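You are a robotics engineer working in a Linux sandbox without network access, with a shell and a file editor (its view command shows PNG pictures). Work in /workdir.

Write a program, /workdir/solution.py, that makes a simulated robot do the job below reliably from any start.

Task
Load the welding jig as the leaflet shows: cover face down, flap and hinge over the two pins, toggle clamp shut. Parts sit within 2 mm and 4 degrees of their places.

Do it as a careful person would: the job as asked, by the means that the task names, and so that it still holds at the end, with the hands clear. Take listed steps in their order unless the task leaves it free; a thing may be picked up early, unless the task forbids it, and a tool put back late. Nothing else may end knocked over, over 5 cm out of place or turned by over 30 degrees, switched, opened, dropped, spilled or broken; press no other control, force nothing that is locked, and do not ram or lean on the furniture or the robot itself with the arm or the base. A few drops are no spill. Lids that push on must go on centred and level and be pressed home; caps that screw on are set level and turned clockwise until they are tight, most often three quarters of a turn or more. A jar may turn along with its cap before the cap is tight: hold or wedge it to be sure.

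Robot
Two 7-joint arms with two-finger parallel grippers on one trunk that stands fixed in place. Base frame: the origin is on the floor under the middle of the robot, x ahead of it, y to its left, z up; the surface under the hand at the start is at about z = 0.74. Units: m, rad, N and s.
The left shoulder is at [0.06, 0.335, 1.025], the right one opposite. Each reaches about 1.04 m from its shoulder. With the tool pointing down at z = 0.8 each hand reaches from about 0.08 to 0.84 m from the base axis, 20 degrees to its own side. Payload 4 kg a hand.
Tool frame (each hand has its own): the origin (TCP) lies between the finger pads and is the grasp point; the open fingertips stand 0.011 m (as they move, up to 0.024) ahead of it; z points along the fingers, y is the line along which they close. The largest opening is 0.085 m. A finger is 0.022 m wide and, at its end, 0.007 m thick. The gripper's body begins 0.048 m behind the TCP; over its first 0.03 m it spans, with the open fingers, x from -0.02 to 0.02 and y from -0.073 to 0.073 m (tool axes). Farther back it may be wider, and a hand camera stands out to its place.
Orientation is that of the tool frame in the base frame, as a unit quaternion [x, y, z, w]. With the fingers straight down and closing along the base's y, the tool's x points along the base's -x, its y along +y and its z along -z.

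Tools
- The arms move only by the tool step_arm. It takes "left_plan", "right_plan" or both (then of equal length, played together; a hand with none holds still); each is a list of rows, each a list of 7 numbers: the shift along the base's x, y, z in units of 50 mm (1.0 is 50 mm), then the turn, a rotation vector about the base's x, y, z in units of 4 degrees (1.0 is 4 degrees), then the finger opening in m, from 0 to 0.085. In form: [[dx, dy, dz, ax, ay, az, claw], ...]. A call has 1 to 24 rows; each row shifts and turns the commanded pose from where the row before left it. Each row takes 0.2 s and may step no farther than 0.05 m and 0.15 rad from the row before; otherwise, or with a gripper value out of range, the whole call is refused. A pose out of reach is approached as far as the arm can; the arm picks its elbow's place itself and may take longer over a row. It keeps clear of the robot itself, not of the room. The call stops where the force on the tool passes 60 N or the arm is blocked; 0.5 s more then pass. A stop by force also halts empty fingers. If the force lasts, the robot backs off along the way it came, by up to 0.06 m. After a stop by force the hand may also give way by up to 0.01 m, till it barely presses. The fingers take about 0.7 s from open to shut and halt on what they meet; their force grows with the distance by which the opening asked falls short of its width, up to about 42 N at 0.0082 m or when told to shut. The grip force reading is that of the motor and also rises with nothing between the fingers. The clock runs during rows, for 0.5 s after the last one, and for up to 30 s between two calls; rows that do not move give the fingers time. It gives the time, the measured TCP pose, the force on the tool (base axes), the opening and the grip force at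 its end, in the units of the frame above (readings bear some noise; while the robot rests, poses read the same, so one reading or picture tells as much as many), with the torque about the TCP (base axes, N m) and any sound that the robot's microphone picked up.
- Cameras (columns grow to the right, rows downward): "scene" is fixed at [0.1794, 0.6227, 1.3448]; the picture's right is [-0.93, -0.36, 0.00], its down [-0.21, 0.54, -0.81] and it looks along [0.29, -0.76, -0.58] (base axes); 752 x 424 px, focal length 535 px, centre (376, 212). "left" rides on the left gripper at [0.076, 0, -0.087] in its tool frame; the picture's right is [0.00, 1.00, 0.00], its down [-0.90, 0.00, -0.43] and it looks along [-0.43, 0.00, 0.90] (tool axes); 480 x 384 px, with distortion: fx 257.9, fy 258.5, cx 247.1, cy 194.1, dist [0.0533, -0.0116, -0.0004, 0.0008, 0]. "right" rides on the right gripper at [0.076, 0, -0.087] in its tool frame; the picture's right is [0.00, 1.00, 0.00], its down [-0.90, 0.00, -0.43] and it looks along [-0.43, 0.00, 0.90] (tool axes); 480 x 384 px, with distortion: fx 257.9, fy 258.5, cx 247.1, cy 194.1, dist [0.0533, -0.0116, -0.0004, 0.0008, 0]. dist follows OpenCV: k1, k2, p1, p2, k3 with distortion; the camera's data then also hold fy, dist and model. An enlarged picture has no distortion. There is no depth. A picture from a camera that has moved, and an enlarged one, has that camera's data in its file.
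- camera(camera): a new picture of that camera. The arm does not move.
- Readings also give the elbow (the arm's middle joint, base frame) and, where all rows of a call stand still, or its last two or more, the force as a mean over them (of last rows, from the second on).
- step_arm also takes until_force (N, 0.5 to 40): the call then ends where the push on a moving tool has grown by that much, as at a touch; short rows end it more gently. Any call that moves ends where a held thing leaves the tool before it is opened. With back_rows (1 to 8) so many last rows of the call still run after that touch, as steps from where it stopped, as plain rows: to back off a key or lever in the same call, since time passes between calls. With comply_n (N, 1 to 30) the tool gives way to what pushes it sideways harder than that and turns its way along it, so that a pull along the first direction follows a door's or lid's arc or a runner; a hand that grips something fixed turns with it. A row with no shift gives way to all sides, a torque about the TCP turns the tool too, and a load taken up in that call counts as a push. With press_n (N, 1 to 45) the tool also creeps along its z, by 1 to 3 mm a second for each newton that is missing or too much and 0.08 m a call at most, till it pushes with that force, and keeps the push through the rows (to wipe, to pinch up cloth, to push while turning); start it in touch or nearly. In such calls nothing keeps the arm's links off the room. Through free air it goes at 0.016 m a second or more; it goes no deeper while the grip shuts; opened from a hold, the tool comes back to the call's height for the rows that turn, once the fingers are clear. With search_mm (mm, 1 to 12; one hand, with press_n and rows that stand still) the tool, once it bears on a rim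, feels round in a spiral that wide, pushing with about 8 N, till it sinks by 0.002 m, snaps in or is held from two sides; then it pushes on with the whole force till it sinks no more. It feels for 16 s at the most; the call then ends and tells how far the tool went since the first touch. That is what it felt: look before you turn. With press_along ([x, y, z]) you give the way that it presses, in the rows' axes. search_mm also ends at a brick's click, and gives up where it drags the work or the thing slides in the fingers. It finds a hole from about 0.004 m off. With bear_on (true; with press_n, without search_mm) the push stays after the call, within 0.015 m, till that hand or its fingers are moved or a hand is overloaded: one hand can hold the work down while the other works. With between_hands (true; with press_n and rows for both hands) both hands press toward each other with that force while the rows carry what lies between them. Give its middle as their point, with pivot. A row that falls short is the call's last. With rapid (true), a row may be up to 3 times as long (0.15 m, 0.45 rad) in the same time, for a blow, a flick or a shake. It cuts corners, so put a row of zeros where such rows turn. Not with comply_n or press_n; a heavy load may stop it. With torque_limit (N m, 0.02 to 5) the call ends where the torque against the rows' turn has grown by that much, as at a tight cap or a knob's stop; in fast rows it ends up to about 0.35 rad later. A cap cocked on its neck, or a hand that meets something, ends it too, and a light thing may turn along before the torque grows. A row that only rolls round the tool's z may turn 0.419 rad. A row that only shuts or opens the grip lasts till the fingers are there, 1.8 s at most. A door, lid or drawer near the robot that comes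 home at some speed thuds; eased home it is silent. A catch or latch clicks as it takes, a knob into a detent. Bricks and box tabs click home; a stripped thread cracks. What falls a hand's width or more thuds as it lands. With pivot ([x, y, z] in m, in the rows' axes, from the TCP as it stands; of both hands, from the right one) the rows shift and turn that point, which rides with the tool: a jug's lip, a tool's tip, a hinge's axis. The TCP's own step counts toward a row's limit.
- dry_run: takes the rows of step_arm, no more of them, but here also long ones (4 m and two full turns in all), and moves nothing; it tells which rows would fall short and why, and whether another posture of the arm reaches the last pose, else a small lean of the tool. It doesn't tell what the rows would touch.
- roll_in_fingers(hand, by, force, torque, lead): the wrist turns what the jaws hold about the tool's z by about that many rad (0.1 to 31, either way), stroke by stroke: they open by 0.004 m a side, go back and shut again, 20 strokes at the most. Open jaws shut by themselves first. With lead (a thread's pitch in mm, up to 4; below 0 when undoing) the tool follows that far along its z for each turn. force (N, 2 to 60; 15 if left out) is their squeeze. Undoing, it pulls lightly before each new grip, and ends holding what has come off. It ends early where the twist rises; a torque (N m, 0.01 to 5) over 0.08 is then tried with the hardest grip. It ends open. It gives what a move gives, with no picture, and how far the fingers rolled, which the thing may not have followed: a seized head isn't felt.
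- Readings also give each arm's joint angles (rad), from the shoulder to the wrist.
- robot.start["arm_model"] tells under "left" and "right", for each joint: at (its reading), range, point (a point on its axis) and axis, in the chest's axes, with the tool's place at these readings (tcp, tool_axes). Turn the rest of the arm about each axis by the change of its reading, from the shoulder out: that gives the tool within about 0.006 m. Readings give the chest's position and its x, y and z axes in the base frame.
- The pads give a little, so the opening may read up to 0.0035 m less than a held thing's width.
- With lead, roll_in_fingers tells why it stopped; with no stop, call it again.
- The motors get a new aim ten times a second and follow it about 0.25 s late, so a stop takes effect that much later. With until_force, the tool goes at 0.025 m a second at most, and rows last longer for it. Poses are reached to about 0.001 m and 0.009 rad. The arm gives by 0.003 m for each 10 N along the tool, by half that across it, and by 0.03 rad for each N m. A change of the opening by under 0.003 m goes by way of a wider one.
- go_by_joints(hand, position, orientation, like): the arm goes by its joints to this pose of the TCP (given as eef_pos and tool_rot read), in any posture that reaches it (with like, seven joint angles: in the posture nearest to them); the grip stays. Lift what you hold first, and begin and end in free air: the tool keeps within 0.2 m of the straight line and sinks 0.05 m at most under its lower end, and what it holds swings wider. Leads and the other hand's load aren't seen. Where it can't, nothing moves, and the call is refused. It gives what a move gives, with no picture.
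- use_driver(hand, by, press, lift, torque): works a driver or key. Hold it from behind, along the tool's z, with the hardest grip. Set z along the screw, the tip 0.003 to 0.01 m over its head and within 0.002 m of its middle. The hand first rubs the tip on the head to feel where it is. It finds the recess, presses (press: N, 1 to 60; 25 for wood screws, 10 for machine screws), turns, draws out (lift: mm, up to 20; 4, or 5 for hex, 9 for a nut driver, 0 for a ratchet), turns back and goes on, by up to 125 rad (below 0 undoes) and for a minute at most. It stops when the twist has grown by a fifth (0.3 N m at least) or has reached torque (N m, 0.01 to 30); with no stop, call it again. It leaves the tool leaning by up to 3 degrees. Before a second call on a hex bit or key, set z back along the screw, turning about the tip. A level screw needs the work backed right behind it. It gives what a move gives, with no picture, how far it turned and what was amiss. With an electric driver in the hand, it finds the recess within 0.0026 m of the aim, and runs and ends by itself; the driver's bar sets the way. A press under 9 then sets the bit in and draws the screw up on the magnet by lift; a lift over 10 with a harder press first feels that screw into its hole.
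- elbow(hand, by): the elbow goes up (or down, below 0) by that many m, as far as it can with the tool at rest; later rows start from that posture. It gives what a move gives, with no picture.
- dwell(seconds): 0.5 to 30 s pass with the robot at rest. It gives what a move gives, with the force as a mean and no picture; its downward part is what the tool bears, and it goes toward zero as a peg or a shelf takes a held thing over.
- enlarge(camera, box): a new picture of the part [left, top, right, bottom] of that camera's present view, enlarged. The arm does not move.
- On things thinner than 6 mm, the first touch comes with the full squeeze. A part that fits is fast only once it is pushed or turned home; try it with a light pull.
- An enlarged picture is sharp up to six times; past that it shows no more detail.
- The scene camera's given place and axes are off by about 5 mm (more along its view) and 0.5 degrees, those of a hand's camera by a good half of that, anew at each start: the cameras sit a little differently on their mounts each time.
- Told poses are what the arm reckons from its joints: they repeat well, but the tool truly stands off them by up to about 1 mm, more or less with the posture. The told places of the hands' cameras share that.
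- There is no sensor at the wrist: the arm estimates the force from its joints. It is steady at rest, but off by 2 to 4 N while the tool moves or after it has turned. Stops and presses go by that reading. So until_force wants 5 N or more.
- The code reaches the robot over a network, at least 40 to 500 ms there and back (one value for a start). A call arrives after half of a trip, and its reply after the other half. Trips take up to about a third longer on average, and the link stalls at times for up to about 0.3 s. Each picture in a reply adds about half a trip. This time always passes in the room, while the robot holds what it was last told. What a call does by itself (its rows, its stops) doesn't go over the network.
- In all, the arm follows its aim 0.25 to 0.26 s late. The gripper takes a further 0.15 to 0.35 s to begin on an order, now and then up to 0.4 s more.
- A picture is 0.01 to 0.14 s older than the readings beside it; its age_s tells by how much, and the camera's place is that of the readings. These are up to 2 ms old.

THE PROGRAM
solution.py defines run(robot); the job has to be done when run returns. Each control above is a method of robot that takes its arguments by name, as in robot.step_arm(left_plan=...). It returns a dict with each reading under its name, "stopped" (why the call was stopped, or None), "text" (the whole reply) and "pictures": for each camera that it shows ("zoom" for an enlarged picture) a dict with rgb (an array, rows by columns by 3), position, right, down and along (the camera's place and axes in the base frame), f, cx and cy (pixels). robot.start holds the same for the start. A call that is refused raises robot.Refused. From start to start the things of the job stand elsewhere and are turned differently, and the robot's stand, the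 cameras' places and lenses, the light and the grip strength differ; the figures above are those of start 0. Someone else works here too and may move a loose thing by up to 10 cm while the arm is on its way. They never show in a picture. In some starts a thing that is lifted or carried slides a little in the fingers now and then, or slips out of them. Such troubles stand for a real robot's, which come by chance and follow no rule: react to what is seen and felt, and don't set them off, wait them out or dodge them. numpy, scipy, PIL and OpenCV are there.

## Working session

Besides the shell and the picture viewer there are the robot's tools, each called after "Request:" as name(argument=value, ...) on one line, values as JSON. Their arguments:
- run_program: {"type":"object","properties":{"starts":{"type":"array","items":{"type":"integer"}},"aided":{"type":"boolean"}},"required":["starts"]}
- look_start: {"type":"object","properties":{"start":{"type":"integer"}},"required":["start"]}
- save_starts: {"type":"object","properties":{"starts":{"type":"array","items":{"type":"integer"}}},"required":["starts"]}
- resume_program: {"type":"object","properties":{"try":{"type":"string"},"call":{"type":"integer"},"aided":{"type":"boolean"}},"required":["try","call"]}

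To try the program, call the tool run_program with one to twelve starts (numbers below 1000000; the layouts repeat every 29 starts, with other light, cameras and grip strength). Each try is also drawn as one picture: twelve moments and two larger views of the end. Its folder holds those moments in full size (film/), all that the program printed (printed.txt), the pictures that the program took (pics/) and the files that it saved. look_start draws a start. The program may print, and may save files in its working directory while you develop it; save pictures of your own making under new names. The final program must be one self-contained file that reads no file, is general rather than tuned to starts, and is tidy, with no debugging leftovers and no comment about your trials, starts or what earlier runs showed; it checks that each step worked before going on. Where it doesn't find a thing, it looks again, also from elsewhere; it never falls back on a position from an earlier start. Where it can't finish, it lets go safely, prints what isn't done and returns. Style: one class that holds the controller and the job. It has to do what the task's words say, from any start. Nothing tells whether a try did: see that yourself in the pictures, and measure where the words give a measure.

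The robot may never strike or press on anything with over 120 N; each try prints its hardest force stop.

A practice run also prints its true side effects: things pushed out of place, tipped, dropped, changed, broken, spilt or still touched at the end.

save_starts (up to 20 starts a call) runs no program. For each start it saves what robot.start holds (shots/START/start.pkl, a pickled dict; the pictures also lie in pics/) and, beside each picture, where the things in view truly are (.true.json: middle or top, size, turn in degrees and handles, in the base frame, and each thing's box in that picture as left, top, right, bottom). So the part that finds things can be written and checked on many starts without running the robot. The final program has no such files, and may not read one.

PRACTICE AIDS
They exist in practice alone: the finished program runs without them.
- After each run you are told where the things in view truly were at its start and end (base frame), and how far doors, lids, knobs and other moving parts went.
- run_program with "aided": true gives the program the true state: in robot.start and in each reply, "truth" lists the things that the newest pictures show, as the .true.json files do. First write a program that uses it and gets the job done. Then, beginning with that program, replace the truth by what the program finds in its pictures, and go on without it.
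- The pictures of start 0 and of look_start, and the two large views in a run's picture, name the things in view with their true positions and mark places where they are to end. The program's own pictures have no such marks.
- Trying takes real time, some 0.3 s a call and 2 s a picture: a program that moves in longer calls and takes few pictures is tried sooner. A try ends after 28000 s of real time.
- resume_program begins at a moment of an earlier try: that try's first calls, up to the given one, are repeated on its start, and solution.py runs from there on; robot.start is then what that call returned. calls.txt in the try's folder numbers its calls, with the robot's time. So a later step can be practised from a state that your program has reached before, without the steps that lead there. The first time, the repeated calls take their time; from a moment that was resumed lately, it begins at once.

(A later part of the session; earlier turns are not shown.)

```bash
cd /workdir; python3 -c "
import json,pickle
for s in range(29):
    th={}
    for c in ['scene','left','right']:
        for t in json.load(open(f'shots/{s}/pics/000_{c}.true.json'))['things']: th[t['name']]=t
    d=pickle.load(open(f'shots/{s}/start.pkl','rb'))
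    print(s, d['left_eef_pos'], d['right_eef_pos'], d['chest position'])
    for n,t in th.items():
        print('   ',n,{k:v for k,v in t.items() if k not in('name','box','moves','shut_open')})
" | cut -c1-200
```

```text
0 [0.4407, 0.1293, 1.1041] [0.4262, -0.1717, 1.0658] [-0.0, -0.0, 1.0247]
    pressed cover {'centre': [0.431, 0.165, 0.764], 'size': [0.105, 0.22, 0.008], 'yaw': 90.0, 'tilt': 180, 'foot_top_z': [0.76, 0.768]}
    tabbed flap {'centre': [0.479, -0.014, 0.764], 'size': [0.066, 0.074, 0.017], 'yaw': -167.0, 'tilt': 0, 'foot_top_z': [0.756, 0.773]}
    flat hinge {'centre': [0.481, -0.215, 0.759], 'size': [0.038, 0.075, 0.005], 'yaw': -90.0, 'tilt': 0, 'foot_top_z': [0.756, 0.761]}
    toggle clamp {'centre': [0.391, -0.115, 0.829], 'handles': [[0.391, -0.127, 0.839]], 'axis': [1.0, 0.0, 0.0], 'pivot': [0.391, -0.098, 0.784], 'now': 95.0}
    water tube {'centre': [0.513, -0.415, 0.783], 'size': [0.008, 0.008, 0.075], 'yaw': -90.0, 'tilt': 0, 'foot_top_z': [0.746, 0.821]}
    copper shank {'centre': [0.589, -0.415, 0.783], 'size': [0.027, 0.027, 0.073], 'yaw': -90.0, 'tilt': 0, 'foot_top_z': [0.746, 0.819]}
    leaflet {'centre': [0.737, -0.046, 0.873], 'size': [0.42, 0.193, 0.265], 'yaw': -86.0, 'tilt': 0, 'foot_top_z': [0.74, 1.005]}
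1 [0.4426, 0.1235, 1.091] [0.5255, -0.3441, 1.0037] [0.0001, 0.0, 1.025]
    pressed cover {'centre': [0.431, 0.165, 0.764], 'size': [0.105, 0.22, 0.008], 'yaw': 90.0, 'tilt': 180, 'foot_top_z': [0.76, 0.768]}
    tabbed flap {'centre': [0.376, -0.227, 0.763], 'size': [0.066, 0.074, 0.017], 'yaw': 7.0, 'tilt': 23, 'foot_top_z': [0.74, 0.785]}
    flat hinge {'centre': [0.481, -0.215, 0.759], 'size': [0.038, 0.075, 0.005], 'yaw': -90.0, 'tilt': 0, 'foot_top_z': [0.756, 0.761]}
    water tube {'centre': [0.513, -0.415, 0.783], 'size': [0.008, 0.008, 0.075], 'yaw': -90.0, 'tilt': 0, 'foot_top_z': [0.746, 0.821]}
    copper shank {'centre': [0.589, -0.415, 0.783], 'size': [0.027, 0.027, 0.073], 'yaw': -90.0, 'tilt': 0, 'foot_top_z': [0.746, 0.819]}
    electrode cap {'centre': [0.501, -0.505, 0.752], 'size': [0.02, 0.02, 0.025], 'yaw': -90.0, 'tilt': 0, 'foot_top_z': [0.74, 0.765]}
    toggle clamp {'centre': [0.391, -0.115, 0.829], 'handles': [[0.391, -0.127, 0.839]], 'axis': [1.0, 0.0, 0.0], 'pivot': [0.391, -0.098, 0.784], 'now': 95.0}
    leaflet {'centre': [0.84, -0.57, 0.873], 'size': [0.42, 0.193, 0.265], 'yaw': -90.0, 'tilt': 0, 'foot_top_z': [0.74, 1.005]}
2 [0.4501, 0.0928, 1.046] [0.49, -0.2351, 1.0385] [0.0001, 0.0, 1.0248]
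    pressed cover {'centre': [0.431, 0.165, 0.764], 'size': [0.105, 0.22, 0.008], 'yaw': 90.0, 'tilt': 180, 'foot_top_z': [0.76, 0.768]}
    tabbed flap {'centre': [0.342, -0.141, 0.759], 'size': [0.066, 0.074, 0.017], 'yaw': 125.0, 'tilt': 14, 'foot_top_z': [0.74, 0.779]}
    flat hinge {'centre': [0.481, -0.215, 0.759], 'size': [0.038, 0.075, 0.005], 'yaw': -90.0, 'tilt': 0, 'foot_top_z': [0.756, 0.761]}
    toggle clamp {'centre': [0.391, -0.115, 0.829], 'handles': [[0.391, -0.127, 0.839]], 'axis': [1.0, 0.0, 0.0], 'pivot': [0.391, -0.098, 0.784], 'now': 95.0}
    water tube {'centre': [0.513, -0.415, 0.783], 'size': [0.008, 0.008, 0.075], 'yaw': -90.0, 'tilt': 0, 'foot_top_z': [0.746, 0.821]}
    copper shank {'centre': [0.589, -0.415, 0.783], 'size': [0.027, 0.027, 0.073], 'yaw': -90.0, 'tilt': 0, 'foot_top_z': [0.746, 0.819]}
    leaflet {'centre': [0.717, -0.043, 0.873], 'size': [0.42, 0.193, 0.265], 'yaw': -91.0, 'tilt': 0, 'foot_top_z': [0.74, 1.005]}
    electrode cap {'centre': [0.501, -0.505, 0.752], 'size': [0.02, 0.02, 0.025], 'yaw': -90.0, 'tilt': 0, 'foot_top_z': [0.74, 0.765]}
3 [0.522, 0.1516, 1.0177] [0.461, -0.2886, 1.0661] [0.0, 0.0, 1.0249]
    pressed cover {'centre': [0.481, 0.115, 0.764], 'size': [0.105, 0.22, 0.008], 'yaw': 90.0, 'tilt': 180, 'foot_top_z': [0.76, 0.768]}
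    tabbed flap {'centre': [0.444, -0.038, 0.764], 'size': [0.066, 0.074, 0.017], 'yaw': 178.0, 'tilt': 0, 'foot_top_z': [0.756, 0.773]}
    flat hinge {'centre': [0.531, -0.265, 0.759], 'size': [0.038, 0.075, 0.005], 'yaw': -90.0, 'tilt': 0, 'foot_top_z': [0.756, 0.761]}
    toggle clamp {'centre': [0.441, -0.165, 0.829], 'handles': [[0.441, -0.177, 0.839]], 'axis': [1.0, 0.0, 0.0], 'pivot': [0.441, -0.148, 0.784], 'now': 95.0}
    leaflet {'centre': [0.765, 0.062, 0.873], 'size': [0.42, 0.193, 0.265], 'yaw': -107.0, 'tilt': 0, 'foot_top_z': [0.74, 1.005]}
    water tube {'centre': [0.563, -0.465, 0.783], 'size': [0.008, 0.008, 0.075], 'yaw': -90.0, 'tilt': 0, 'foot_top_z': [0.746, 0.821]}
    copper shank {'centre': [0.639, -0.465, 0.783], 'size': [0.027, 0.027, 0.073], 'yaw': -90.0, 'tilt': 0, 'foot_top_z': [0.746, 0.819]}
    electrode cap {'centre': [0.551, -0.555, 0.752], 'size': [0.02, 0.02, 0.025], 'yaw': -90.0, 'tilt': 0, 'foot_top_z': [0.74, 0.765]}
4 [0.4418, 0.1276, 1.0872] [0.4984, -0.2162, 1.037] [0.0, -0.0001, 1.0249]
    pressed cover {'centre': [0.481, 0.215, 0.764], 'size': [0.105, 0.22, 0.008], 'yaw': 90.0, 'tilt': 180, 'foot_top_z': [0.76, 0.768]}
    tabbed flap {'centre': [0.343, -0.186, 0.748], 'size': [0.066, 0.074, 0.017], 'yaw': 1.0, 'tilt': 0, 'foot_top_z': [0.74, 0.757]}
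    flat hinge {'centre': [0.531, -0.165, 0.759], 'size': [0.038, 0.075, 0.005], 'yaw': -90.0, 'tilt': 0, 'foot_top_z': [0.756, 0.761]}
    toggle clamp {'centre': [0.441, -0.065, 0.829], 'handles': [[0.441, -0.077, 0.839]], 'axis': [1.0, 0.0, 0.0], 'pivot': [0.441, -0.048, 0.784], 'now': 95.0}
    water tube {'centre': [0.563, -0.365, 0.783], 'size': [0.008, 0.008, 0.075], 'yaw': -90.0, 'tilt': 0, 'foot_top_z': [0.746, 0.821]}
    copper shank {'centre': [0.639, -0.365, 0.783], 'size': [0.027, 0.027, 0.073], 'yaw': -90.0, 'tilt': 0, 'foot_top_z': [0.746, 0.819]}
    electrode cap {'centre': [0.551, -0.455, 0.752], 'size': [0.02, 0.02, 0.025], 'yaw': -90.0, 'tilt': 0, 'foot_top_z': [0.74, 0.765]}
    leaflet {'centre': [0.788, 0.105, 0.873], 'size': [0.42, 0.193, 0.265], 'yaw': -94.0, 'tilt': 0, 'foot_top_z': [0.74, 1.005]}
5 [0.5174, 0.1649, 0.9963] [0.4029, -0.2217, 1.1028] [-0.0001, 0.0, 1.0248]
    pressed cover {'centre': [0.481, 0.165, 0.764], 'size': [0.105, 0.22, 0.008], 'yaw': 90.0, 'tilt': 180, 'foot_top_z': [0.76, 0.768]}
    tabbed flap {'centre': [0.38, -0.143, 0.759], 'size': [0.066, 0.074, 0.017], 'yaw': -98.0, 'tilt': 15, 'foot_top_z': [0.74, 0.778]}
    flat hinge {'centre': [0.531, -0.215, 0.759], 'size': [0.038, 0.075, 0.005], 'yaw': -90.0, 'tilt': 0, 'foot_top_z': [0.756, 0.761]}
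    toggle clamp {'centre': [0.441, -0.115, 0.829], 'handles': [[0.441, -0.127, 0.839]], 'axis': [1.0, 0.0, 0.0], 'pivot': [0.441, -0.098, 0.784], 'now': 95.0}
    leaflet {'centre': [0.758, -0.002, 0.873], 'size': [0.42, 0.193, 0.265], 'yaw': -96.0, 'tilt': 0, 'foot_top_z': [0.74, 1.005]}
    water tube {'centre': [0.563, -0.415, 0.783], 'size': [0.008, 0.008, 0.075], 'yaw': -90.0, 'tilt': 0, 'foot_top_z': [0.746, 0.821]}
6 [0.4466, 0.1108, 1.0434] [0.4823, -0.2507, 1.0535] [0.0, 0.0001, 1.0248]
    pressed cover {'centre': [0.481, 0.165, 0.764], 'size': [0.105, 0.22, 0.008], 'yaw': 90.0, 'tilt': 180, 'foot_top_z': [0.76, 0.768]}
    tabbed flap {'centre': [0.422, -0.184, 0.761], 'size': [0.066, 0.074, 0.017], 'yaw': 84.0, 'tilt': 24, 'foot_top_z': [0.74, 0.783]}
    flat hinge {'centre': [0.531, -0.215, 0.759], 'size': [0.038, 0.075, 0.005], 'yaw': -90.0, 'tilt': 0, 'foot_top_z': [0.756, 0.761]}
    toggle clamp {'centre': [0.441, -0.115, 0.829], 'handles': [[0.441, -0.127, 0.839]], 'axis': [1.0, 0.0, 0.0], 'pivot': [0.441, -0.098, 0.784], 'now': 95.0}
    water tube {'centre': [0.563, -0.415, 0.783], 'size': [0.008, 0.008, 0.075], 'yaw': -90.0, 'tilt': 0, 'foot_top_z': [0.746, 0.821]}
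    copper shank {'centre': [0.639, -0.415, 0.783], 'size': [0.027, 0.027, 0.073], 'yaw': -90.0, 'tilt': 0, 'foot_top_z': [0.746, 0.819]}
    leaflet {'centre': [0.749, -0.017, 0.873], 'size': [0.42, 0.193, 0.265], 'yaw': -82.0, 'tilt': 0, 'foot_top_z': [0.74, 1.005]}
    electrode cap {'centre': [0.551, -0.505, 0.752], 'size': [0.02, 0.02, 0.025], 'yaw': -90.0, 'tilt': 0, 'foot_top_z': [0.74, 0.765]}
7 [0.5311, 0.1153, 1.0] [0.4467, -0.3098, 1.1024] [0.0001, -0.0001, 1.0247]
    pressed cover {'centre': [0.431, 0.165, 0.764], 'size': [0.105, 0.22, 0.008], 'yaw': 90.0, 'tilt': 180, 'foot_top_z': [0.76, 0.768]}
    tabbed flap {'centre': [0.276, -0.172, 0.748], 'size': [0.066, 0.074, 0.017], 'yaw': 96.0, 'tilt': 0, 'foot_top_z': [0.74, 0.757]}
    flat hinge {'centre': [0.481, -0.215, 0.759], 'size': [0.038, 0.075, 0.005], 'yaw': -90.0, 'tilt': 0, 'foot_top_z': [0.756, 0.761]}
    leaflet {'centre': [0.679, 0.01, 0.873], 'size': [0.42, 0.193, 0.265], 'yaw': -84.0, 'tilt': 0, 'foot_top_z': [0.74, 1.005]}
    toggle clamp {'centre': [0.391, -0.115, 0.829], 'handles': [[0.391, -0.127, 0.839]], 'axis': [1.0, 0.0, 0.0], 'pivot': [0.391, -0.098, 0.784], 'now': 95.0}
    water tube {'centre': [0.513, -0.415, 0.783], 'size': [0.008, 0.008, 0.075], 'yaw': -90.0, 'tilt': 0, 'foot_top_z': [0.746, 0.821]}
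    copper shank {'centre': [0.589, -0.415, 0.783], 'size': [0.027, 0.027, 0.073], 'yaw': -90.0, 'tilt': 0, 'foot_top_z': [0.746, 0.819]}
    electrode cap {'centre': [0.501, -0.505, 0.752], 'size': [0.02, 0.02, 0.025], 'yaw': -90.0, 'tilt': 0, 'foot_top_z': [0.74, 0.765]}
8 [0.4419, 0.1274, 1.0642] [0.479, -0.2562, 1.0831] [-0.0001, -0.0, 1.0247]
    pressed cover {'centre': [0.431, 0.165, 0.764], 'size': [0.105, 0.22, 0.008], 'yaw': 90.0, 'tilt': 180, 'foot_top_z': [0.76, 0.768]}
    tabbed flap {'centre': [0.472, 0.007, 0.764], 'size': [0.066, 0.074, 0.017], 'yaw': -133.0, 'tilt': 0, 'foot_top_z': [0.756, 0.773]}
    flat hinge {'centre': [0.481, -0.215, 0.759], 'size': [0.038, 0.075, 0.005], 'yaw': -90.0, 'tilt': 0, 'foot_top_z': [0.756, 0.761]}
    toggle clamp {'centre': [0.391, -0.115, 0.829], 'handles': [[0.391, -0.127, 0.839]], 'axis': [1.0, 0.0, 0.0], 'pivot': [0.391, -0.098, 0.784], 'now': 95.0}
    water tube {'centre': [0.513, -0.415, 0.783], 'size': [0.008, 0.008, 0.075], 'yaw': -90.0, 'tilt': 0, 'foot_top_z': [0.746, 0.821]}
    copper shank {'centre': [0.589, -0.415, 0.783], 'size': [0.027, 0.027, 0.073], 'yaw': -90.0, 'tilt': 0, 'foot_top_z': [0.746, 0.819]}
    leaflet {'centre': [0.748, 0.033, 0.873], 'size': [0.42, 0.193, 0.265], 'yaw': -100.0, 'tilt': 0, 'foot_top_z': [0.74, 1.005]}
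    electrode cap {'centre': [0.501, -0.505, 0.752], 'size': [0.02, 0.02, 0.025], 'yaw': -90.0, 'tilt': 0, 'foot_top_z': [0.74, 0.765]}
9 [0.3761, 0.0075, 1.0561] [0.4968, -0.3828, 1.0208] [0.0001, 0.0, 1.0248]
    pressed cover {'centre': [0.431, 0.115, 0.764], 'size': [0.105, 0.22, 0.008], 'yaw': 90.0, 'tilt': 180, 'foot_top_z': [0.76, 0.768]}
    tabbed flap {'centre': [0.292, -0.24, 0.756], 'size': [0.066, 0.074, 0.017], 'yaw': -41.0, 'tilt': 15, 'foot_top_z': [0.74, 0.773]}
    flat hinge {'centre': [0.481, -0.265, 0.759], 'size': [0.038, 0.075, 0.005], 'yaw': -90.0, 'tilt': 0, 'foot_top_z': [0.756, 0.761]}
    water tube {'centre': [0.513, -0.465, 0.783], 'size': [0.008, 0.008, 0.075], 'yaw': -90.0, 'tilt': 0, 'foot_top_z': [0.746, 0.821]}
    copper shank {'centre': [0.589, -0.465, 0.783], 'size': [0.027, 0.027, 0.073], 'yaw': -90.0, 'tilt': 0, 'foot_top_z': [0.746, 0.819]}
    toggle clamp {'centre': [0.391, -0.165, 0.829], 'handles': [[0.391, -0.177, 0.839]], 'axis': [1.0, 0.0, 0.0], 'pivot': [0.391, -0.148, 0.784], 'now': 95.0}
    electrode cap {'centre': [0.501, -0.555, 0.752], 'size': [0.02, 0.02, 0.025], 'yaw': -90.0, 'tilt': 0, 'foot_top_z': [0.74, 0.765]}
    leaflet {'centre': [0.678, 0.006, 0.873], 'size': [0.42, 0.193, 0.265], 'yaw': -95.0, 'tilt': 0, 'foot_top_z': [0.74, 1.005]}
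10 [0.5396, 0.062, 1.091] [0.4113, -0.4542, 1.0633] [0.0, -0.0001, 1.0247]
    pressed cover {'centre': [0.431, 0.065, 0.764], 'size': [0.105, 0.22, 0.008], 'yaw': 90.0, 'tilt': 180, 'foot_top_z': [0.76, 0.768]}
    tabbed flap {'centre': [0.271, -0.272, 0.748], 'size': [0.066, 0.074, 0.017], 'yaw': -122.0, 'tilt': 0, 'foot_top_z': [0.74, 0.757]}
    flat hinge {'centre': [0.481, -0.315, 0.759], 'size': [0.038, 0.075, 0.005], 'yaw': -90.0, 'tilt': 0, 'foot_top_z': [0.756, 0.761]}
    water tube {'centre': [0.513, -0.515, 0.783], 'size': [0.008, 0.008, 0.075], 'yaw': -90.0, 'tilt': 0, 'foot_top_z': [0.746, 0.821]}
    toggle clamp {'centre': [0.391, -0.215, 0.829], 'handles': [[0.391, -0.227, 0.839]], 'axis': [1.0, 0.0, 0.0], 'pivot': [0.391, -0.198, 0.784], 'now': 95.0}
    copper shank {'centre': [0.589, -0.515, 0.783], 'size': [0.027, 0.027, 0.073], 'yaw': -90.0, 'tilt': 0, 'foot_top_z': [0.746, 0.819]}
    electrode cap {'centre': [0.501, -0.605, 0.752], 'size': [0.02, 0.02, 0.025], 'yaw': -90.0, 'tilt': 0, 'foot_top_z': [0.74, 0.765]}
    leaflet {'centre': [0.723, -0.132, 0.873], 'size': [0.42, 0.193, 0.265], 'yaw': -95.0, 'tilt': 0, 'foot_top_z': [0.74, 1.005]}
11 [0.4222, 0.1805, 1.0724] [0.5016, -0.209, 1.0488] [0.0, -0.0001, 1.0248]
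    pressed cover {'centre': [0.431, 0.215, 0.764], 'size': [0.105, 0.22, 0.008], 'yaw': 90.0, 'tilt': 180, 'foot_top_z': [0.76, 0.768]}
    tabbed flap {'centre': [0.337, -0.102, 0.759], 'size': [0.066, 0.074, 0.017], 'yaw': 61.0, 'tilt': 7, 'foot_top_z': [0.745, 0.774]}
    flat hinge {'centre': [0.481, -0.165, 0.759], 'size': [0.038, 0.075, 0.005], 'yaw': -90.0, 'tilt': 0, 'foot_top_z': [0.756, 0.761]}
    toggle clamp {'centre': [0.391, -0.065, 0.829], 'handles': [[0.391, -0.077, 0.839]], 'axis': [1.0, 0.0, 0.0], 'pivot': [0.391, -0.048, 0.784], 'now': 95.0}
    water tube {'centre': [0.513, -0.365, 0.783], 'size': [0.008, 0.008, 0.075], 'yaw': -90.0, 'tilt': 0, 'foot_top_z': [0.746, 0.821]}
    copper shank {'centre': [0.589, -0.365, 0.783], 'size': [0.027, 0.027, 0.073], 'yaw': -90.0, 'tilt': 0, 'foot_top_z': [0.746, 0.819]}
    electrode cap {'centre': [0.501, -0.455, 0.752], 'size': [0.02, 0.02, 0.025], 'yaw': -90.0, 'tilt': 0, 'foot_top_z': [0.74, 0.765]}
    leaflet {'centre': [0.739, 0.055, 0.873], 'size': [0.42, 0.193, 0.265], 'yaw': -94.0, 'tilt': 0, 'foot_top_z': [0.74, 1.005]}
12 [0.5164, 0.1699, 1.0124] [0.5495, -0.4183, 1.0132] [0.0002, 0.0, 1.0248]
    pressed cover {'centre': [0.431, 0.165, 0.764], 'size': [0.105, 0.22, 0.008], 'yaw': 90.0, 'tilt': 180, 'foot_top_z': [0.76, 0.768]}
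    tabbed flap {'centre': [0.27, -0.189, 0.748], 'size': [0.066, 0.074, 0.017], 'yaw': 136.0, 'tilt': 0, 'foot_top_z': [0.74, 0.757]}
    flat hinge {'centre': [0.481, -0.215, 0.759], 'size': [0.038, 0.075, 0.005], 'yaw': -90.0, 'tilt': 0, 'foot_top_z': [0.756, 0.761]}
    water tube {'centre': [0.513, -0.415, 0.783], 'size': [0.008, 0.008, 0.075], 'yaw': -90.0, 'tilt': 0, 'foot_top_z': [0.746, 0.821]}
    copper shank {'centre': [0.589, -0.415, 0.783], 'size': [0.027, 0.027, 0.073], 'yaw': -90.0, 'tilt': 0, 'foot_top_z': [0.746, 0.819]}
    electrode cap {'centre': [0.501, -0.505, 0.752], 'size': [0.02, 0.02, 0.025], 'yaw': -90.0, 'tilt': 0, 'foot_top_z': [0.74, 0.765]}
    leaflet {'centre': [0.84, -0.57, 0.873], 'size': [0.42, 0.193, 0.265], 'yaw': -90.0, 'tilt': 0, 'foot_top_z': [0.74, 1.005]}
    toggle clamp {'centre': [0.391, -0.115, 0.829], 'handles': [[0.391, -0.127, 0.839]], 'axis': [1.0, 0.0, 0.0], 'pivot': [0.391, -0.098, 0.784], 'now': 95.0}
13 [0.4866, 0.2419, 1.0617] [0.5264, -0.1343, 1.0156] [-0.0001, 0.0001, 1.0249]
< truncated lines 116-140 >
...tre': [0.431, 0.165, 0.764], 'size': [0.105, 0.22, 0.008], 'yaw': 90.0, 'tilt': 180, 'foot_top_z': [0.76, 0.768]}
    tabbed flap {'centre': [0.446, 0.04, 0.764], 'size': [0.066, 0.074, 0.017], 'yaw': -27.0, 'tilt': 0, 'foot_top_z': [0.756, 0.773]}
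    flat hinge {'centre': [0.481, -0.215, 0.759], 'size': [0.038, 0.075, 0.005], 'yaw': -90.0, 'tilt': 0, 'foot_top_z': [0.756, 0.761]}
    toggle clamp {'centre': [0.391, -0.115, 0.829], 'handles': [[0.391, -0.127, 0.839]], 'axis': [1.0, 0.0, 0.0], 'pivot': [0.391, -0.098, 0.784], 'now': 95.0}
    leaflet {'centre': [0.715, 0.028, 0.873], 'size': [0.42, 0.193, 0.265], 'yaw': -91.0, 'tilt': 0, 'foot_top_z': [0.74, 1.005]}
    water tube {'centre': [0.513, -0.415, 0.783], 'size': [0.008, 0.008, 0.075], 'yaw': -90.0, 'tilt': 0, 'foot_top_z': [0.746, 0.821]}
    copper shank {'centre': [0.589, -0.415, 0.783], 'size': [0.027, 0.027, 0.073], 'yaw': -90.0, 'tilt': 0, 'foot_top_z': [0.746, 0.819]}
17 [0.4939, 0.2274, 1.0255] [0.5164, -0.1689, 0.9988] [0.0001, -0.0001, 1.0247]
    pressed cover {'centre': [0.431, 0.215, 0.764], 'size': [0.105, 0.22, 0.008], 'yaw': 90.0, 'tilt': 180, 'foot_top_z': [0.76, 0.768]}
    tabbed flap {'centre': [0.272, -0.061, 0.755], 'size': [0.066, 0.074, 0.017], 'yaw': 173.0, 'tilt': 10, 'foot_top_z': [0.74, 0.769]}
    flat hinge {'centre': [0.481, -0.165, 0.759], 'size': [0.038, 0.075, 0.005], 'yaw': -90.0, 'tilt': 0, 'foot_top_z': [0.756, 0.761]}
    toggle clamp {'centre': [0.391, -0.065, 0.829], 'handles': [[0.391, -0.077, 0.839]], 'axis': [1.0, 0.0, 0.0], 'pivot': [0.391, -0.048, 0.784], 'now': 95.0}
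    water tube {'centre': [0.513, -0.365, 0.783], 'size': [0.008, 0.008, 0.075], 'yaw': -90.0, 'tilt': 0, 'foot_top_z': [0.746, 0.821]}
    copper shank {'centre': [0.589, -0.365, 0.783], 'size': [0.027, 0.027, 0.073], 'yaw': -90.0, 'tilt': 0, 'foot_top_z': [0.746, 0.819]}
    leaflet {'centre': [0.731, 0.023, 0.873], 'size': [0.42, 0.193, 0.265], 'yaw': -88.0, 'tilt': 0, 'foot_top_z': [0.74, 1.005]}
    electrode cap {'centre': [0.501, -0.455, 0.752], 'size': [0.02, 0.02, 0.025], 'yaw': -90.0, 'tilt': 0, 'foot_top_z': [0.74, 0.765]}
18 [0.4432, 0.1228, 1.0382] [0.5288, -0.3368, 1.0161] [0.0001, -0.0001, 1.0247]
    pressed cover {'centre': [0.481, 0.065, 0.764], 'size': [0.105, 0.22, 0.008], 'yaw': 90.0, 'tilt': 180, 'foot_top_z': [0.76, 0.768]}
    tabbed flap {'centre': [0.479, -0.068, 0.764], 'size': [0.066, 0.074, 0.017], 'yaw': 136.0, 'tilt': 0, 'foot_top_z': [0.756, 0.773]}
    flat hinge {'centre': [0.531, -0.315, 0.759], 'size': [0.038, 0.075, 0.005], 'yaw': -90.0, 'tilt': 0, 'foot_top_z': [0.756, 0.761]}
    toggle clamp {'centre': [0.441, -0.215, 0.829], 'handles': [[0.441, -0.227, 0.839]], 'axis': [1.0, 0.0, 0.0], 'pivot': [0.441, -0.198, 0.784], 'now': 95.0}
    water tube {'centre': [0.563, -0.515, 0.783], 'size': [0.008, 0.008, 0.075], 'yaw': -90.0, 'tilt': 0, 'foot_top_z': [0.746, 0.821]}
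    copper shank {'centre': [0.639, -0.515, 0.783], 'size': [0.027, 0.027, 0.073], 'yaw': -90.0, 'tilt': 0, 'foot_top_z': [0.746, 0.819]}
    leaflet {'centre': [0.722, -0.1, 0.873], 'size': [0.42, 0.193, 0.265], 'yaw': -86.0, 'tilt': 0, 'foot_top_z': [0.74, 1.005]}
    electrode cap {'centre': [0.551, -0.605, 0.752], 'size': [0.02, 0.02, 0.025], 'yaw': -90.0, 'tilt': 0, 'foot_top_z': [0.74, 0.765]}
19 [0.5133, 0.1784, 1.0303] [0.4848, -0.2453, 1.0355] [-0.0001, 0.0001, 1.0248]
    pressed cover {'centre': [0.431, 0.165, 0.764], 'size': [0.105, 0.22, 0.008], 'yaw': 90.0, 'tilt': 180, 'foot_top_z': [0.76, 0.768]}
    tabbed flap {'centre': [0.408, 0.027, 0.764], 'size': [0.066, 0.074, 0.017], 'yaw': -6.0, 'tilt': 0, 'foot_top_z': [0.756, 0.773]}
    flat hinge {'centre': [0.481, -0.215, 0.759], 'size': [0.038, 0.075, 0.005], 'yaw': -90.0, 'tilt': 0, 'foot_top_z': [0.756, 0.761]}
    toggle clamp {'centre': [0.391, -0.115, 0.829], 'handles': [[0.391, -0.127, 0.839]], 'axis': [1.0, 0.0, 0.0], 'pivot': [0.391, -0.098, 0.784], 'now': 95.0}
    water tube {'centre': [0.513, -0.415, 0.783], 'size': [0.008, 0.008, 0.075], 'yaw': -90.0, 'tilt': 0, 'foot_top_z': [0.746, 0.821]}
    copper shank {'centre': [0.589, -0.415, 0.783], 'size': [0.027, 0.027, 0.073], 'yaw': -90.0, 'tilt': 0, 'foot_top_z': [0.746, 0.819]}
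    leaflet {'centre': [0.723, -0.041, 0.873], 'size': [0.42, 0.193, 0.265], 'yaw': -92.0, 'tilt': 0, 'foot_top_z': [0.74, 1.005]}
    electrode cap {'centre': [0.501, -0.505, 0.752], 'size': [0.02, 0.02, 0.025], 'yaw': -90.0, 'tilt': 0, 'foot_top_z': [0.74, 0.765]}
20 [0.4655, 0.2794, 1.0657] [0.5122, -0.1814, 1.0107] [-0.0, -0.0001, 1.0248]
    pressed cover {'centre': [0.481, 0.215, 0.764], 'size': [0.105, 0.22, 0.008], 'yaw': 90.0, 'tilt': 180, 'foot_top_z': [0.76, 0.768]}
    tabbed flap {'centre': [0.447, 0.059, 0.764], 'size': [0.066, 0.074, 0.017], 'yaw': 109.0, 'tilt': 0, 'foot_top_z': [0.756, 0.773]}
    flat hinge {'centre': [0.531, -0.165, 0.759], 'size': [0.038, 0.075, 0.005], 'yaw': -90.0, 'tilt': 0, 'foot_top_z': [0.756, 0.761]}
    toggle clamp {'centre': [0.441, -0.065, 0.829], 'handles': [[0.441, -0.077, 0.839]], 'axis': [1.0, 0.0, 0.0], 'pivot': [0.441, -0.048, 0.784], 'now': 95.0}
    water tube {'centre': [0.563, -0.365, 0.783], 'size': [0.008, 0.008, 0.075], 'yaw': -90.0, 'tilt': 0, 'foot_top_z': [0.746, 0.821]}
    copper shank {'centre': [0.639, -0.365, 0.783], 'size': [0.027, 0.027, 0.073], 'yaw': -90.0, 'tilt': 0, 'foot_top_z': [0.746, 0.819]}
    electrode cap {'centre': [0.551, -0.455, 0.752], 'size': [0.02, 0.02, 0.025], 'yaw': -90.0, 'tilt': 0, 'foot_top_z': [0.74, 0.765]}
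    leaflet {'centre': [0.787, 0.047, 0.873], 'size': [0.42, 0.193, 0.265], 'yaw': -103.0, 'tilt': 0, 'foot_top_z': [0.74, 1.005]}
21 [0.5055, 0.1992, 1.0233] [0.4664, -0.2792, 1.086] [-0.0001, 0.0, 1.0249]
    pressed cover {'centre': [0.431, 0.165, 0.764], 'size': [0.105, 0.22, 0.008], 'yaw': 90.0, 'tilt': 180, 'foot_top_z': [0.76, 0.768]}
    tabbed flap {'centre': [0.459, -0.108, 0.759], 'size': [0.066, 0.074, 0.017], 'yaw': -105.0, 'tilt': 0, 'foot_top_z': [0.751, 0.768]}
    flat hinge {'centre': [0.481, -0.215, 0.759], 'size': [0.038, 0.075, 0.005], 'yaw': -90.0, 'tilt': 0, 'foot_top_z': [0.756, 0.761]}
    leaflet {'centre': [0.698, 0.056, 0.873], 'size': [0.42, 0.193, 0.265], 'yaw': -91.0, 'tilt': 0, 'foot_top_z': [0.74, 1.005]}
    toggle clamp {'centre': [0.391, -0.115, 0.829], 'handles': [[0.391, -0.127, 0.839]], 'axis': [1.0, 0.0, 0.0], 'pivot': [0.391, -0.098, 0.784], 'now': 95.0}
    water tube {'centre': [0.513, -0.415, 0.783], 'size': [0.008, 0.008, 0.075], 'yaw': -90.0, 'tilt': 0, 'foot_top_z': [0.746, 0.821]}
    copper shank {'centre': [0.589, -0.415, 0.783], 'size': [0.027, 0.027, 0.073], 'yaw': -90.0, 'tilt': 0, 'foot_top_z': [0.746, 0.819]}
    electrode cap {'centre': [0.501, -0.505, 0.752], 'size': [0.02, 0.02, 0.025], 'yaw': -90.0, 'tilt': 0, 'foot_top_z': [0.74, 0.765]}
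22 [0.5425, -0.0286, 1.0729] [0.4793, -0.5806, 1.0343] [0.0002, -0.0, 1.0247]
    pressed cover {'centre': [0.431, 0.065, 0.764], 'size': [0.105, 0.22, 0.008], 'yaw': 90.0, 'tilt': 180, 'foot_top_z': [0.76, 0.768]}
    tabbed flap {'centre': [0.369, -0.335, 0.764], 'size': [0.066, 0.074, 0.017], 'yaw': 86.0, 'tilt': 0, 'foot_top_z': [0.756, 0.773]}
    flat hinge {'centre': [0.481, -0.315, 0.759], 'size': [0.038, 0.075, 0.005], 'yaw': -90.0, 'tilt': 0, 'foot_top_z': [0.756, 0.761]}
    water tube {'centre': [0.513, -0.515, 0.783], 'size': [0.008, 0.008, 0.075], 'yaw': -90.0, 'tilt': 0, 'foot_top_z': [0.746, 0.821]}
    electrode cap {'centre': [0.501, -0.605, 0.752], 'size': [0.02, 0.02, 0.025], 'yaw': -90.0, 'tilt': 0, 'foot_top_z': [0.74, 0.765]}
    copper shank {'centre': [0.589, -0.515, 0.783], 'size': [0.027, 0.027, 0.073], 'yaw': -90.0, 'tilt': 0, 'foot_top_z': [0.746, 0.819]}
    leaflet {'centre': [0.84, -0.67, 0.873], 'size': [0.42, 0.193, 0.265], 'yaw': -90.0, 'tilt': 0, 'foot_top_z': [0.74, 1.005]}
    toggle clamp {'centre': [0.391, -0.215, 0.829], 'handles': [[0.391, -0.227, 0.839]], 'axis': [1.0, 0.0, 0.0], 'pivot': [0.391, -0.198, 0.784], 'now': 95.0}
23 [0.3732, 0.0427, 1.0484] [0.5465, -0.5321, 1.0051] [0.0001, 0.0001, 1.0249]
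    pressed cover {'centre': [0.481, 0.115, 0.764], 'size': [0.105, 0.22, 0.008], 'yaw': 90.0, 'tilt': 180, 'foot_top_z': [0.76, 0.768]}
    tabbed flap {'centre': [0.36, -0.288, 0.759], 'size': [0.066, 0.074, 0.017], 'yaw': 92.0, 'tilt': 16, 'foot_top_z': [0.74, 0.777]}
    flat hinge {'centre': [0.531, -0.265, 0.759], 'size': [0.038, 0.075, 0.005], 'yaw': -90.0, 'tilt': 0, 'foot_top_z': [0.756, 0.761]}
    water tube {'centre': [0.563, -0.465, 0.783], 'size': [0.008, 0.008, 0.075], 'yaw': -90.0, 'tilt': 0, 'foot_top_z': [0.746, 0.821]}
    copper shank {'centre': [0.639, -0.465, 0.783], 'size': [0.027, 0.027, 0.073], 'yaw': -90.0, 'tilt': 0, 'foot_top_z': [0.746, 0.819]}
    electrode cap {'centre': [0.551, -0.555, 0.752], 'size': [0.02, 0.02, 0.025], 'yaw': -90.0, 'tilt': 0, 'foot_top_z': [0.74, 0.765]}
    toggle clamp {'centre': [0.441, -0.165, 0.829], 'handles': [[0.441, -0.177, 0.839]], 'axis': [1.0, 0.0, 0.0], 'pivot': [0.441, -0.148, 0.784], 'now': 95.0}
    leaflet {'centre': [0.77, 0.048, 0.873], 'size': [0.42, 0.193, 0.265], 'yaw': -93.0, 'tilt': 0, 'foot_top_z': [0.74, 1.005]}
24 [0.4497, 0.0956, 1.0823] [0.4969, -0.2195, 0.9982] [0.0002, 0.0001, 1.0247]
    pressed cover {'centre': [0.531, 0.165, 0.764], 'size': [0.105, 0.22, 0.008], 'yaw': 90.0, 'tilt': 180, 'foot_top_z': [0.76, 0.768]}
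    tabbed flap {'centre': [0.471, -0.164, 0.762], 'size': [0.066, 0.074, 0.017], 'yaw': -14.0, 'tilt': 4, 'foot_top_z': [0.751, 0.774]}
    flat hinge {'centre': [0.581, -0.215, 0.759], 'size': [0.038, 0.075, 0.005], 'yaw': -90.0, 'tilt': 0, 'foot_top_z': [0.756, 0.761]}
    toggle clamp {'centre': [0.491, -0.115, 0.829], 'handles': [[0.491, -0.127, 0.839]], 'axis': [1.0, 0.0, 0.0], 'pivot': [0.491, -0.098, 0.784], 'now': 95.0}
    water tube {'centre': [0.613, -0.415, 0.783], 'size': [0.008, 0.008, 0.075], 'yaw': -90.0, 'tilt': 0, 'foot_top_z': [0.746, 0.821]}
    electrode cap {'centre': [0.601, -0.505, 0.752], 'size': [0.02, 0.02, 0.025], 'yaw': -90.0, 'tilt': 0, 'foot_top_z': [0.74, 0.765]}
25 [0.4719, 0.2695, 1.0629] [0.4998, -0.2133, 1.0441] [-0.0001, -0.0001, 1.0248]
    pressed cover {'centre': [0.531, 0.265, 0.764], 'size': [0.105, 0.22, 0.008], 'yaw': 90.0, 'tilt': 180, 'foot_top_z': [0.76, 0.768]}
    tabbed flap {'centre': [0.372, -0.105, 0.748], 'size': [0.066, 0.074, 0.017], 'yaw': -19.0, 'tilt': 0, 'foot_top_z': [0.74, 0.757]}
    flat hinge {'centre': [0.581, -0.115, 0.759], 'size': [0.038, 0.075, 0.005], 'yaw': -90.0, 'tilt': 0, 'foot_top_z': [0.756, 0.761]}
    toggle clamp {'centre': [0.491, -0.015, 0.829], 'handles': [[0.491, -0.027, 0.839]], 'axis': [1.0, 0.0, 0.0], 'pivot': [0.491, 0.002, 0.784], 'now': 95.0}
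    water tube {'centre': [0.613, -0.315, 0.783], 'size': [0.008, 0.008, 0.075], 'yaw': -90.0, 'tilt': 0, 'foot_top_z': [0.746, 0.821]}
    copper shank {'centre': [0.689, -0.315, 0.783], 'size': [0.027, 0.027, 0.073], 'yaw': -90.0, 'tilt': 0, 'foot_top_z': [0.746, 0.819]}
    electrode cap {'centre': [0.601, -0.405, 0.752], 'size': [0.02, 0.02, 0.025], 'yaw': -90.0, 'tilt': 0, 'foot_top_z': [0.74, 0.765]}
    leaflet {'centre': [0.807, 0.142, 0.873], 'size': [0.42, 0.193, 0.265], 'yaw': -89.0, 'tilt': 0, 'foot_top_z': [0.74, 1.005]}
26 [0.4538, 0.0701, 1.0581] [0.4652, -0.2808, 1.0431] [-0.0002, 0.0, 1.0248]
    pressed cover {'centre': [0.431, 0.165, 0.764], 'size': [0.105, 0.22, 0.008], 'yaw': 90.0, 'tilt': 180, 'foot_top_z': [0.76, 0.768]}
    tabbed flap {'centre': [0.264, -0.191, 0.748], 'size': [0.066, 0.074, 0.017], 'yaw': -109.0, 'tilt': 0, 'foot_top_z': [0.74, 0.757]}
    flat hinge {'centre': [0.481, -0.215, 0.759], 'size': [0.038, 0.075, 0.005], 'yaw': -90.0, 'tilt': 0, 'foot_top_z': [0.756, 0.761]}
    toggle clamp {'centre': [0.391, -0.115, 0.829], 'handles': [[0.391, -0.127, 0.839]], 'axis': [1.0, 0.0, 0.0], 'pivot': [0.391, -0.098, 0.784], 'now': 95.0}
    water tube {'centre': [0.513, -0.415, 0.783], 'size': [0.008, 0.008, 0.075], 'yaw': -90.0, 'tilt': 0, 'foot_top_z': [0.746, 0.821]}
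    copper shank {'centre': [0.589, -0.415, 0.783], 'size': [0.027, 0.027, 0.073], 'yaw': -90.0, 'tilt': 0, 'foot_top_z': [0.746, 0.819]}
    leaflet {'centre': [0.682, 0.086, 0.873], 'size': [0.42, 0.193, 0.265], 'yaw': -97.0, 'tilt': 0, 'foot_top_z': [0.74, 1.005]}
    electrode cap {'centre': [0.501, -0.505, 0.752], 'size': [0.02, 0.02, 0.025], 'yaw': -90.0, 'tilt': 0, 'foot_top_z': [0.74, 0.765]}
27 [0.4501, 0.0949, 1.1014] [0.45, -0.3046, 1.0701] [0.0001, -0.0001, 1.0248]
    pressed cover {'centre': [0.431, 0.165, 0.764], 'size': [0.105, 0.22, 0.008], 'yaw': 90.0, 'tilt': 180, 'foot_top_z': [0.76, 0.768]}
    tabbed flap {'centre': [0.279, -0.079, 0.755], 'size': [0.066, 0.074, 0.017], 'yaw': -177.0, 'tilt': 11, 'foot_top_z': [0.74, 0.77]}
    flat hinge {'centre': [0.481, -0.215, 0.759], 'size': [0.038, 0.075, 0.005], 'yaw': -90.0, 'tilt': 0, 'foot_top_z': [0.756, 0.761]}
    toggle clamp {'centre': [0.391, -0.115, 0.829], 'handles': [[0.391, -0.127, 0.839]], 'axis': [1.0, 0.0, 0.0], 'pivot': [0.391, -0.098, 0.784], 'now': 95.0}
    water tube {'centre': [0.513, -0.415, 0.783], 'size': [0.008, 0.008, 0.075], 'yaw': -90.0, 'tilt': 0, 'foot_top_z': [0.746, 0.821]}
    copper shank {'centre': [0.589, -0.415, 0.783], 'size': [0.027, 0.027, 0.073], 'yaw': -90.0, 'tilt': 0, 'foot_top_z': [0.746, 0.819]}
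    leaflet {'centre': [0.701, 0.039, 0.873], 'size': [0.42, 0.193, 0.265], 'yaw': -98.0, 'tilt': 0, 'foot_top_z': [0.74, 1.005]}
    electrode cap {'centre': [0.501, -0.505, 0.752], 'size': [0.02, 0.02, 0.025], 'yaw': -90.0, 'tilt': 0, 'foot_top_z': [0.74, 0.765]}
28 [0.5059, 0.1973, 1.0436] [0.4772, -0.2598, 1.0576] [0.0001, -0.0001, 1.0249]
    pressed cover {'centre': [0.431, 0.165, 0.764], 'size': [0.105, 0.22, 0.008], 'yaw': 90.0, 'tilt': 180, 'foot_top_z': [0.76, 0.768]}
    tabbed flap {'centre': [0.448, 0.035, 0.764], 'size': [0.066, 0.074, 0.017], 'yaw': -55.0, 'tilt': 0, 'foot_top_z': [0.756, 0.773]}
    flat hinge {'centre': [0.481, -0.215, 0.759], 'size': [0.038, 0.075, 0.005], 'yaw': -90.0, 'tilt': 0, 'foot_top_z': [0.756, 0.761]}
    toggle clamp {'centre': [0.391, -0.115, 0.829], 'handles': [[0.391, -0.127, 0.839]], 'axis': [1.0, 0.0, 0.0], 'pivot': [0.391, -0.098, 0.784], 'now': 95.0}
    water tube {'centre': [0.513, -0.415, 0.783], 'size': [0.008, 0.008, 0.075], 'yaw': -90.0, 'tilt': 0, 'foot_top_z': [0.746, 0.821]}
    copper shank {'centre': [0.589, -0.415, 0.783], 'size': [0.027, 0.027, 0.073], 'yaw': -90.0, 'tilt': 0, 'foot_top_z': [0.746, 0.819]}
    leaflet {'centre': [0.707, -0.029, 0.873], 'size': [0.42, 0.193, 0.265], 'yaw': -79.0, 'tilt': 0, 'foot_top_z': [0.74, 1.005]}
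    electrode cap {'centre': [0.501, -0.505, 0.752], 'size': [0.02, 0.02, 0.025], 'yaw': -90.0, 'tilt': 0, 'foot_top_z': [0.74, 0.765]}
```

```bash
cd /workdir; mkdir -p v; python3 -c "
import pickle, numpy as np, cv2
ims=[]
for s in range(12):
    d=pickle.load(open(f'shots/{s}/start.pkl','rb'))
    im=d['pictures']['scene']['rgb'][:,:600].copy(); cv2.putText(im,str(s),(10,30),0,1,(255,255,0),2); ims.append(im)
g=np.vstack([np.hstack(ims[i:i+3]) for i in range(0,12,3)])
cv2.imwrite('v/a.png',g[:,:,::-1])
"
```

```text
(no output)
```

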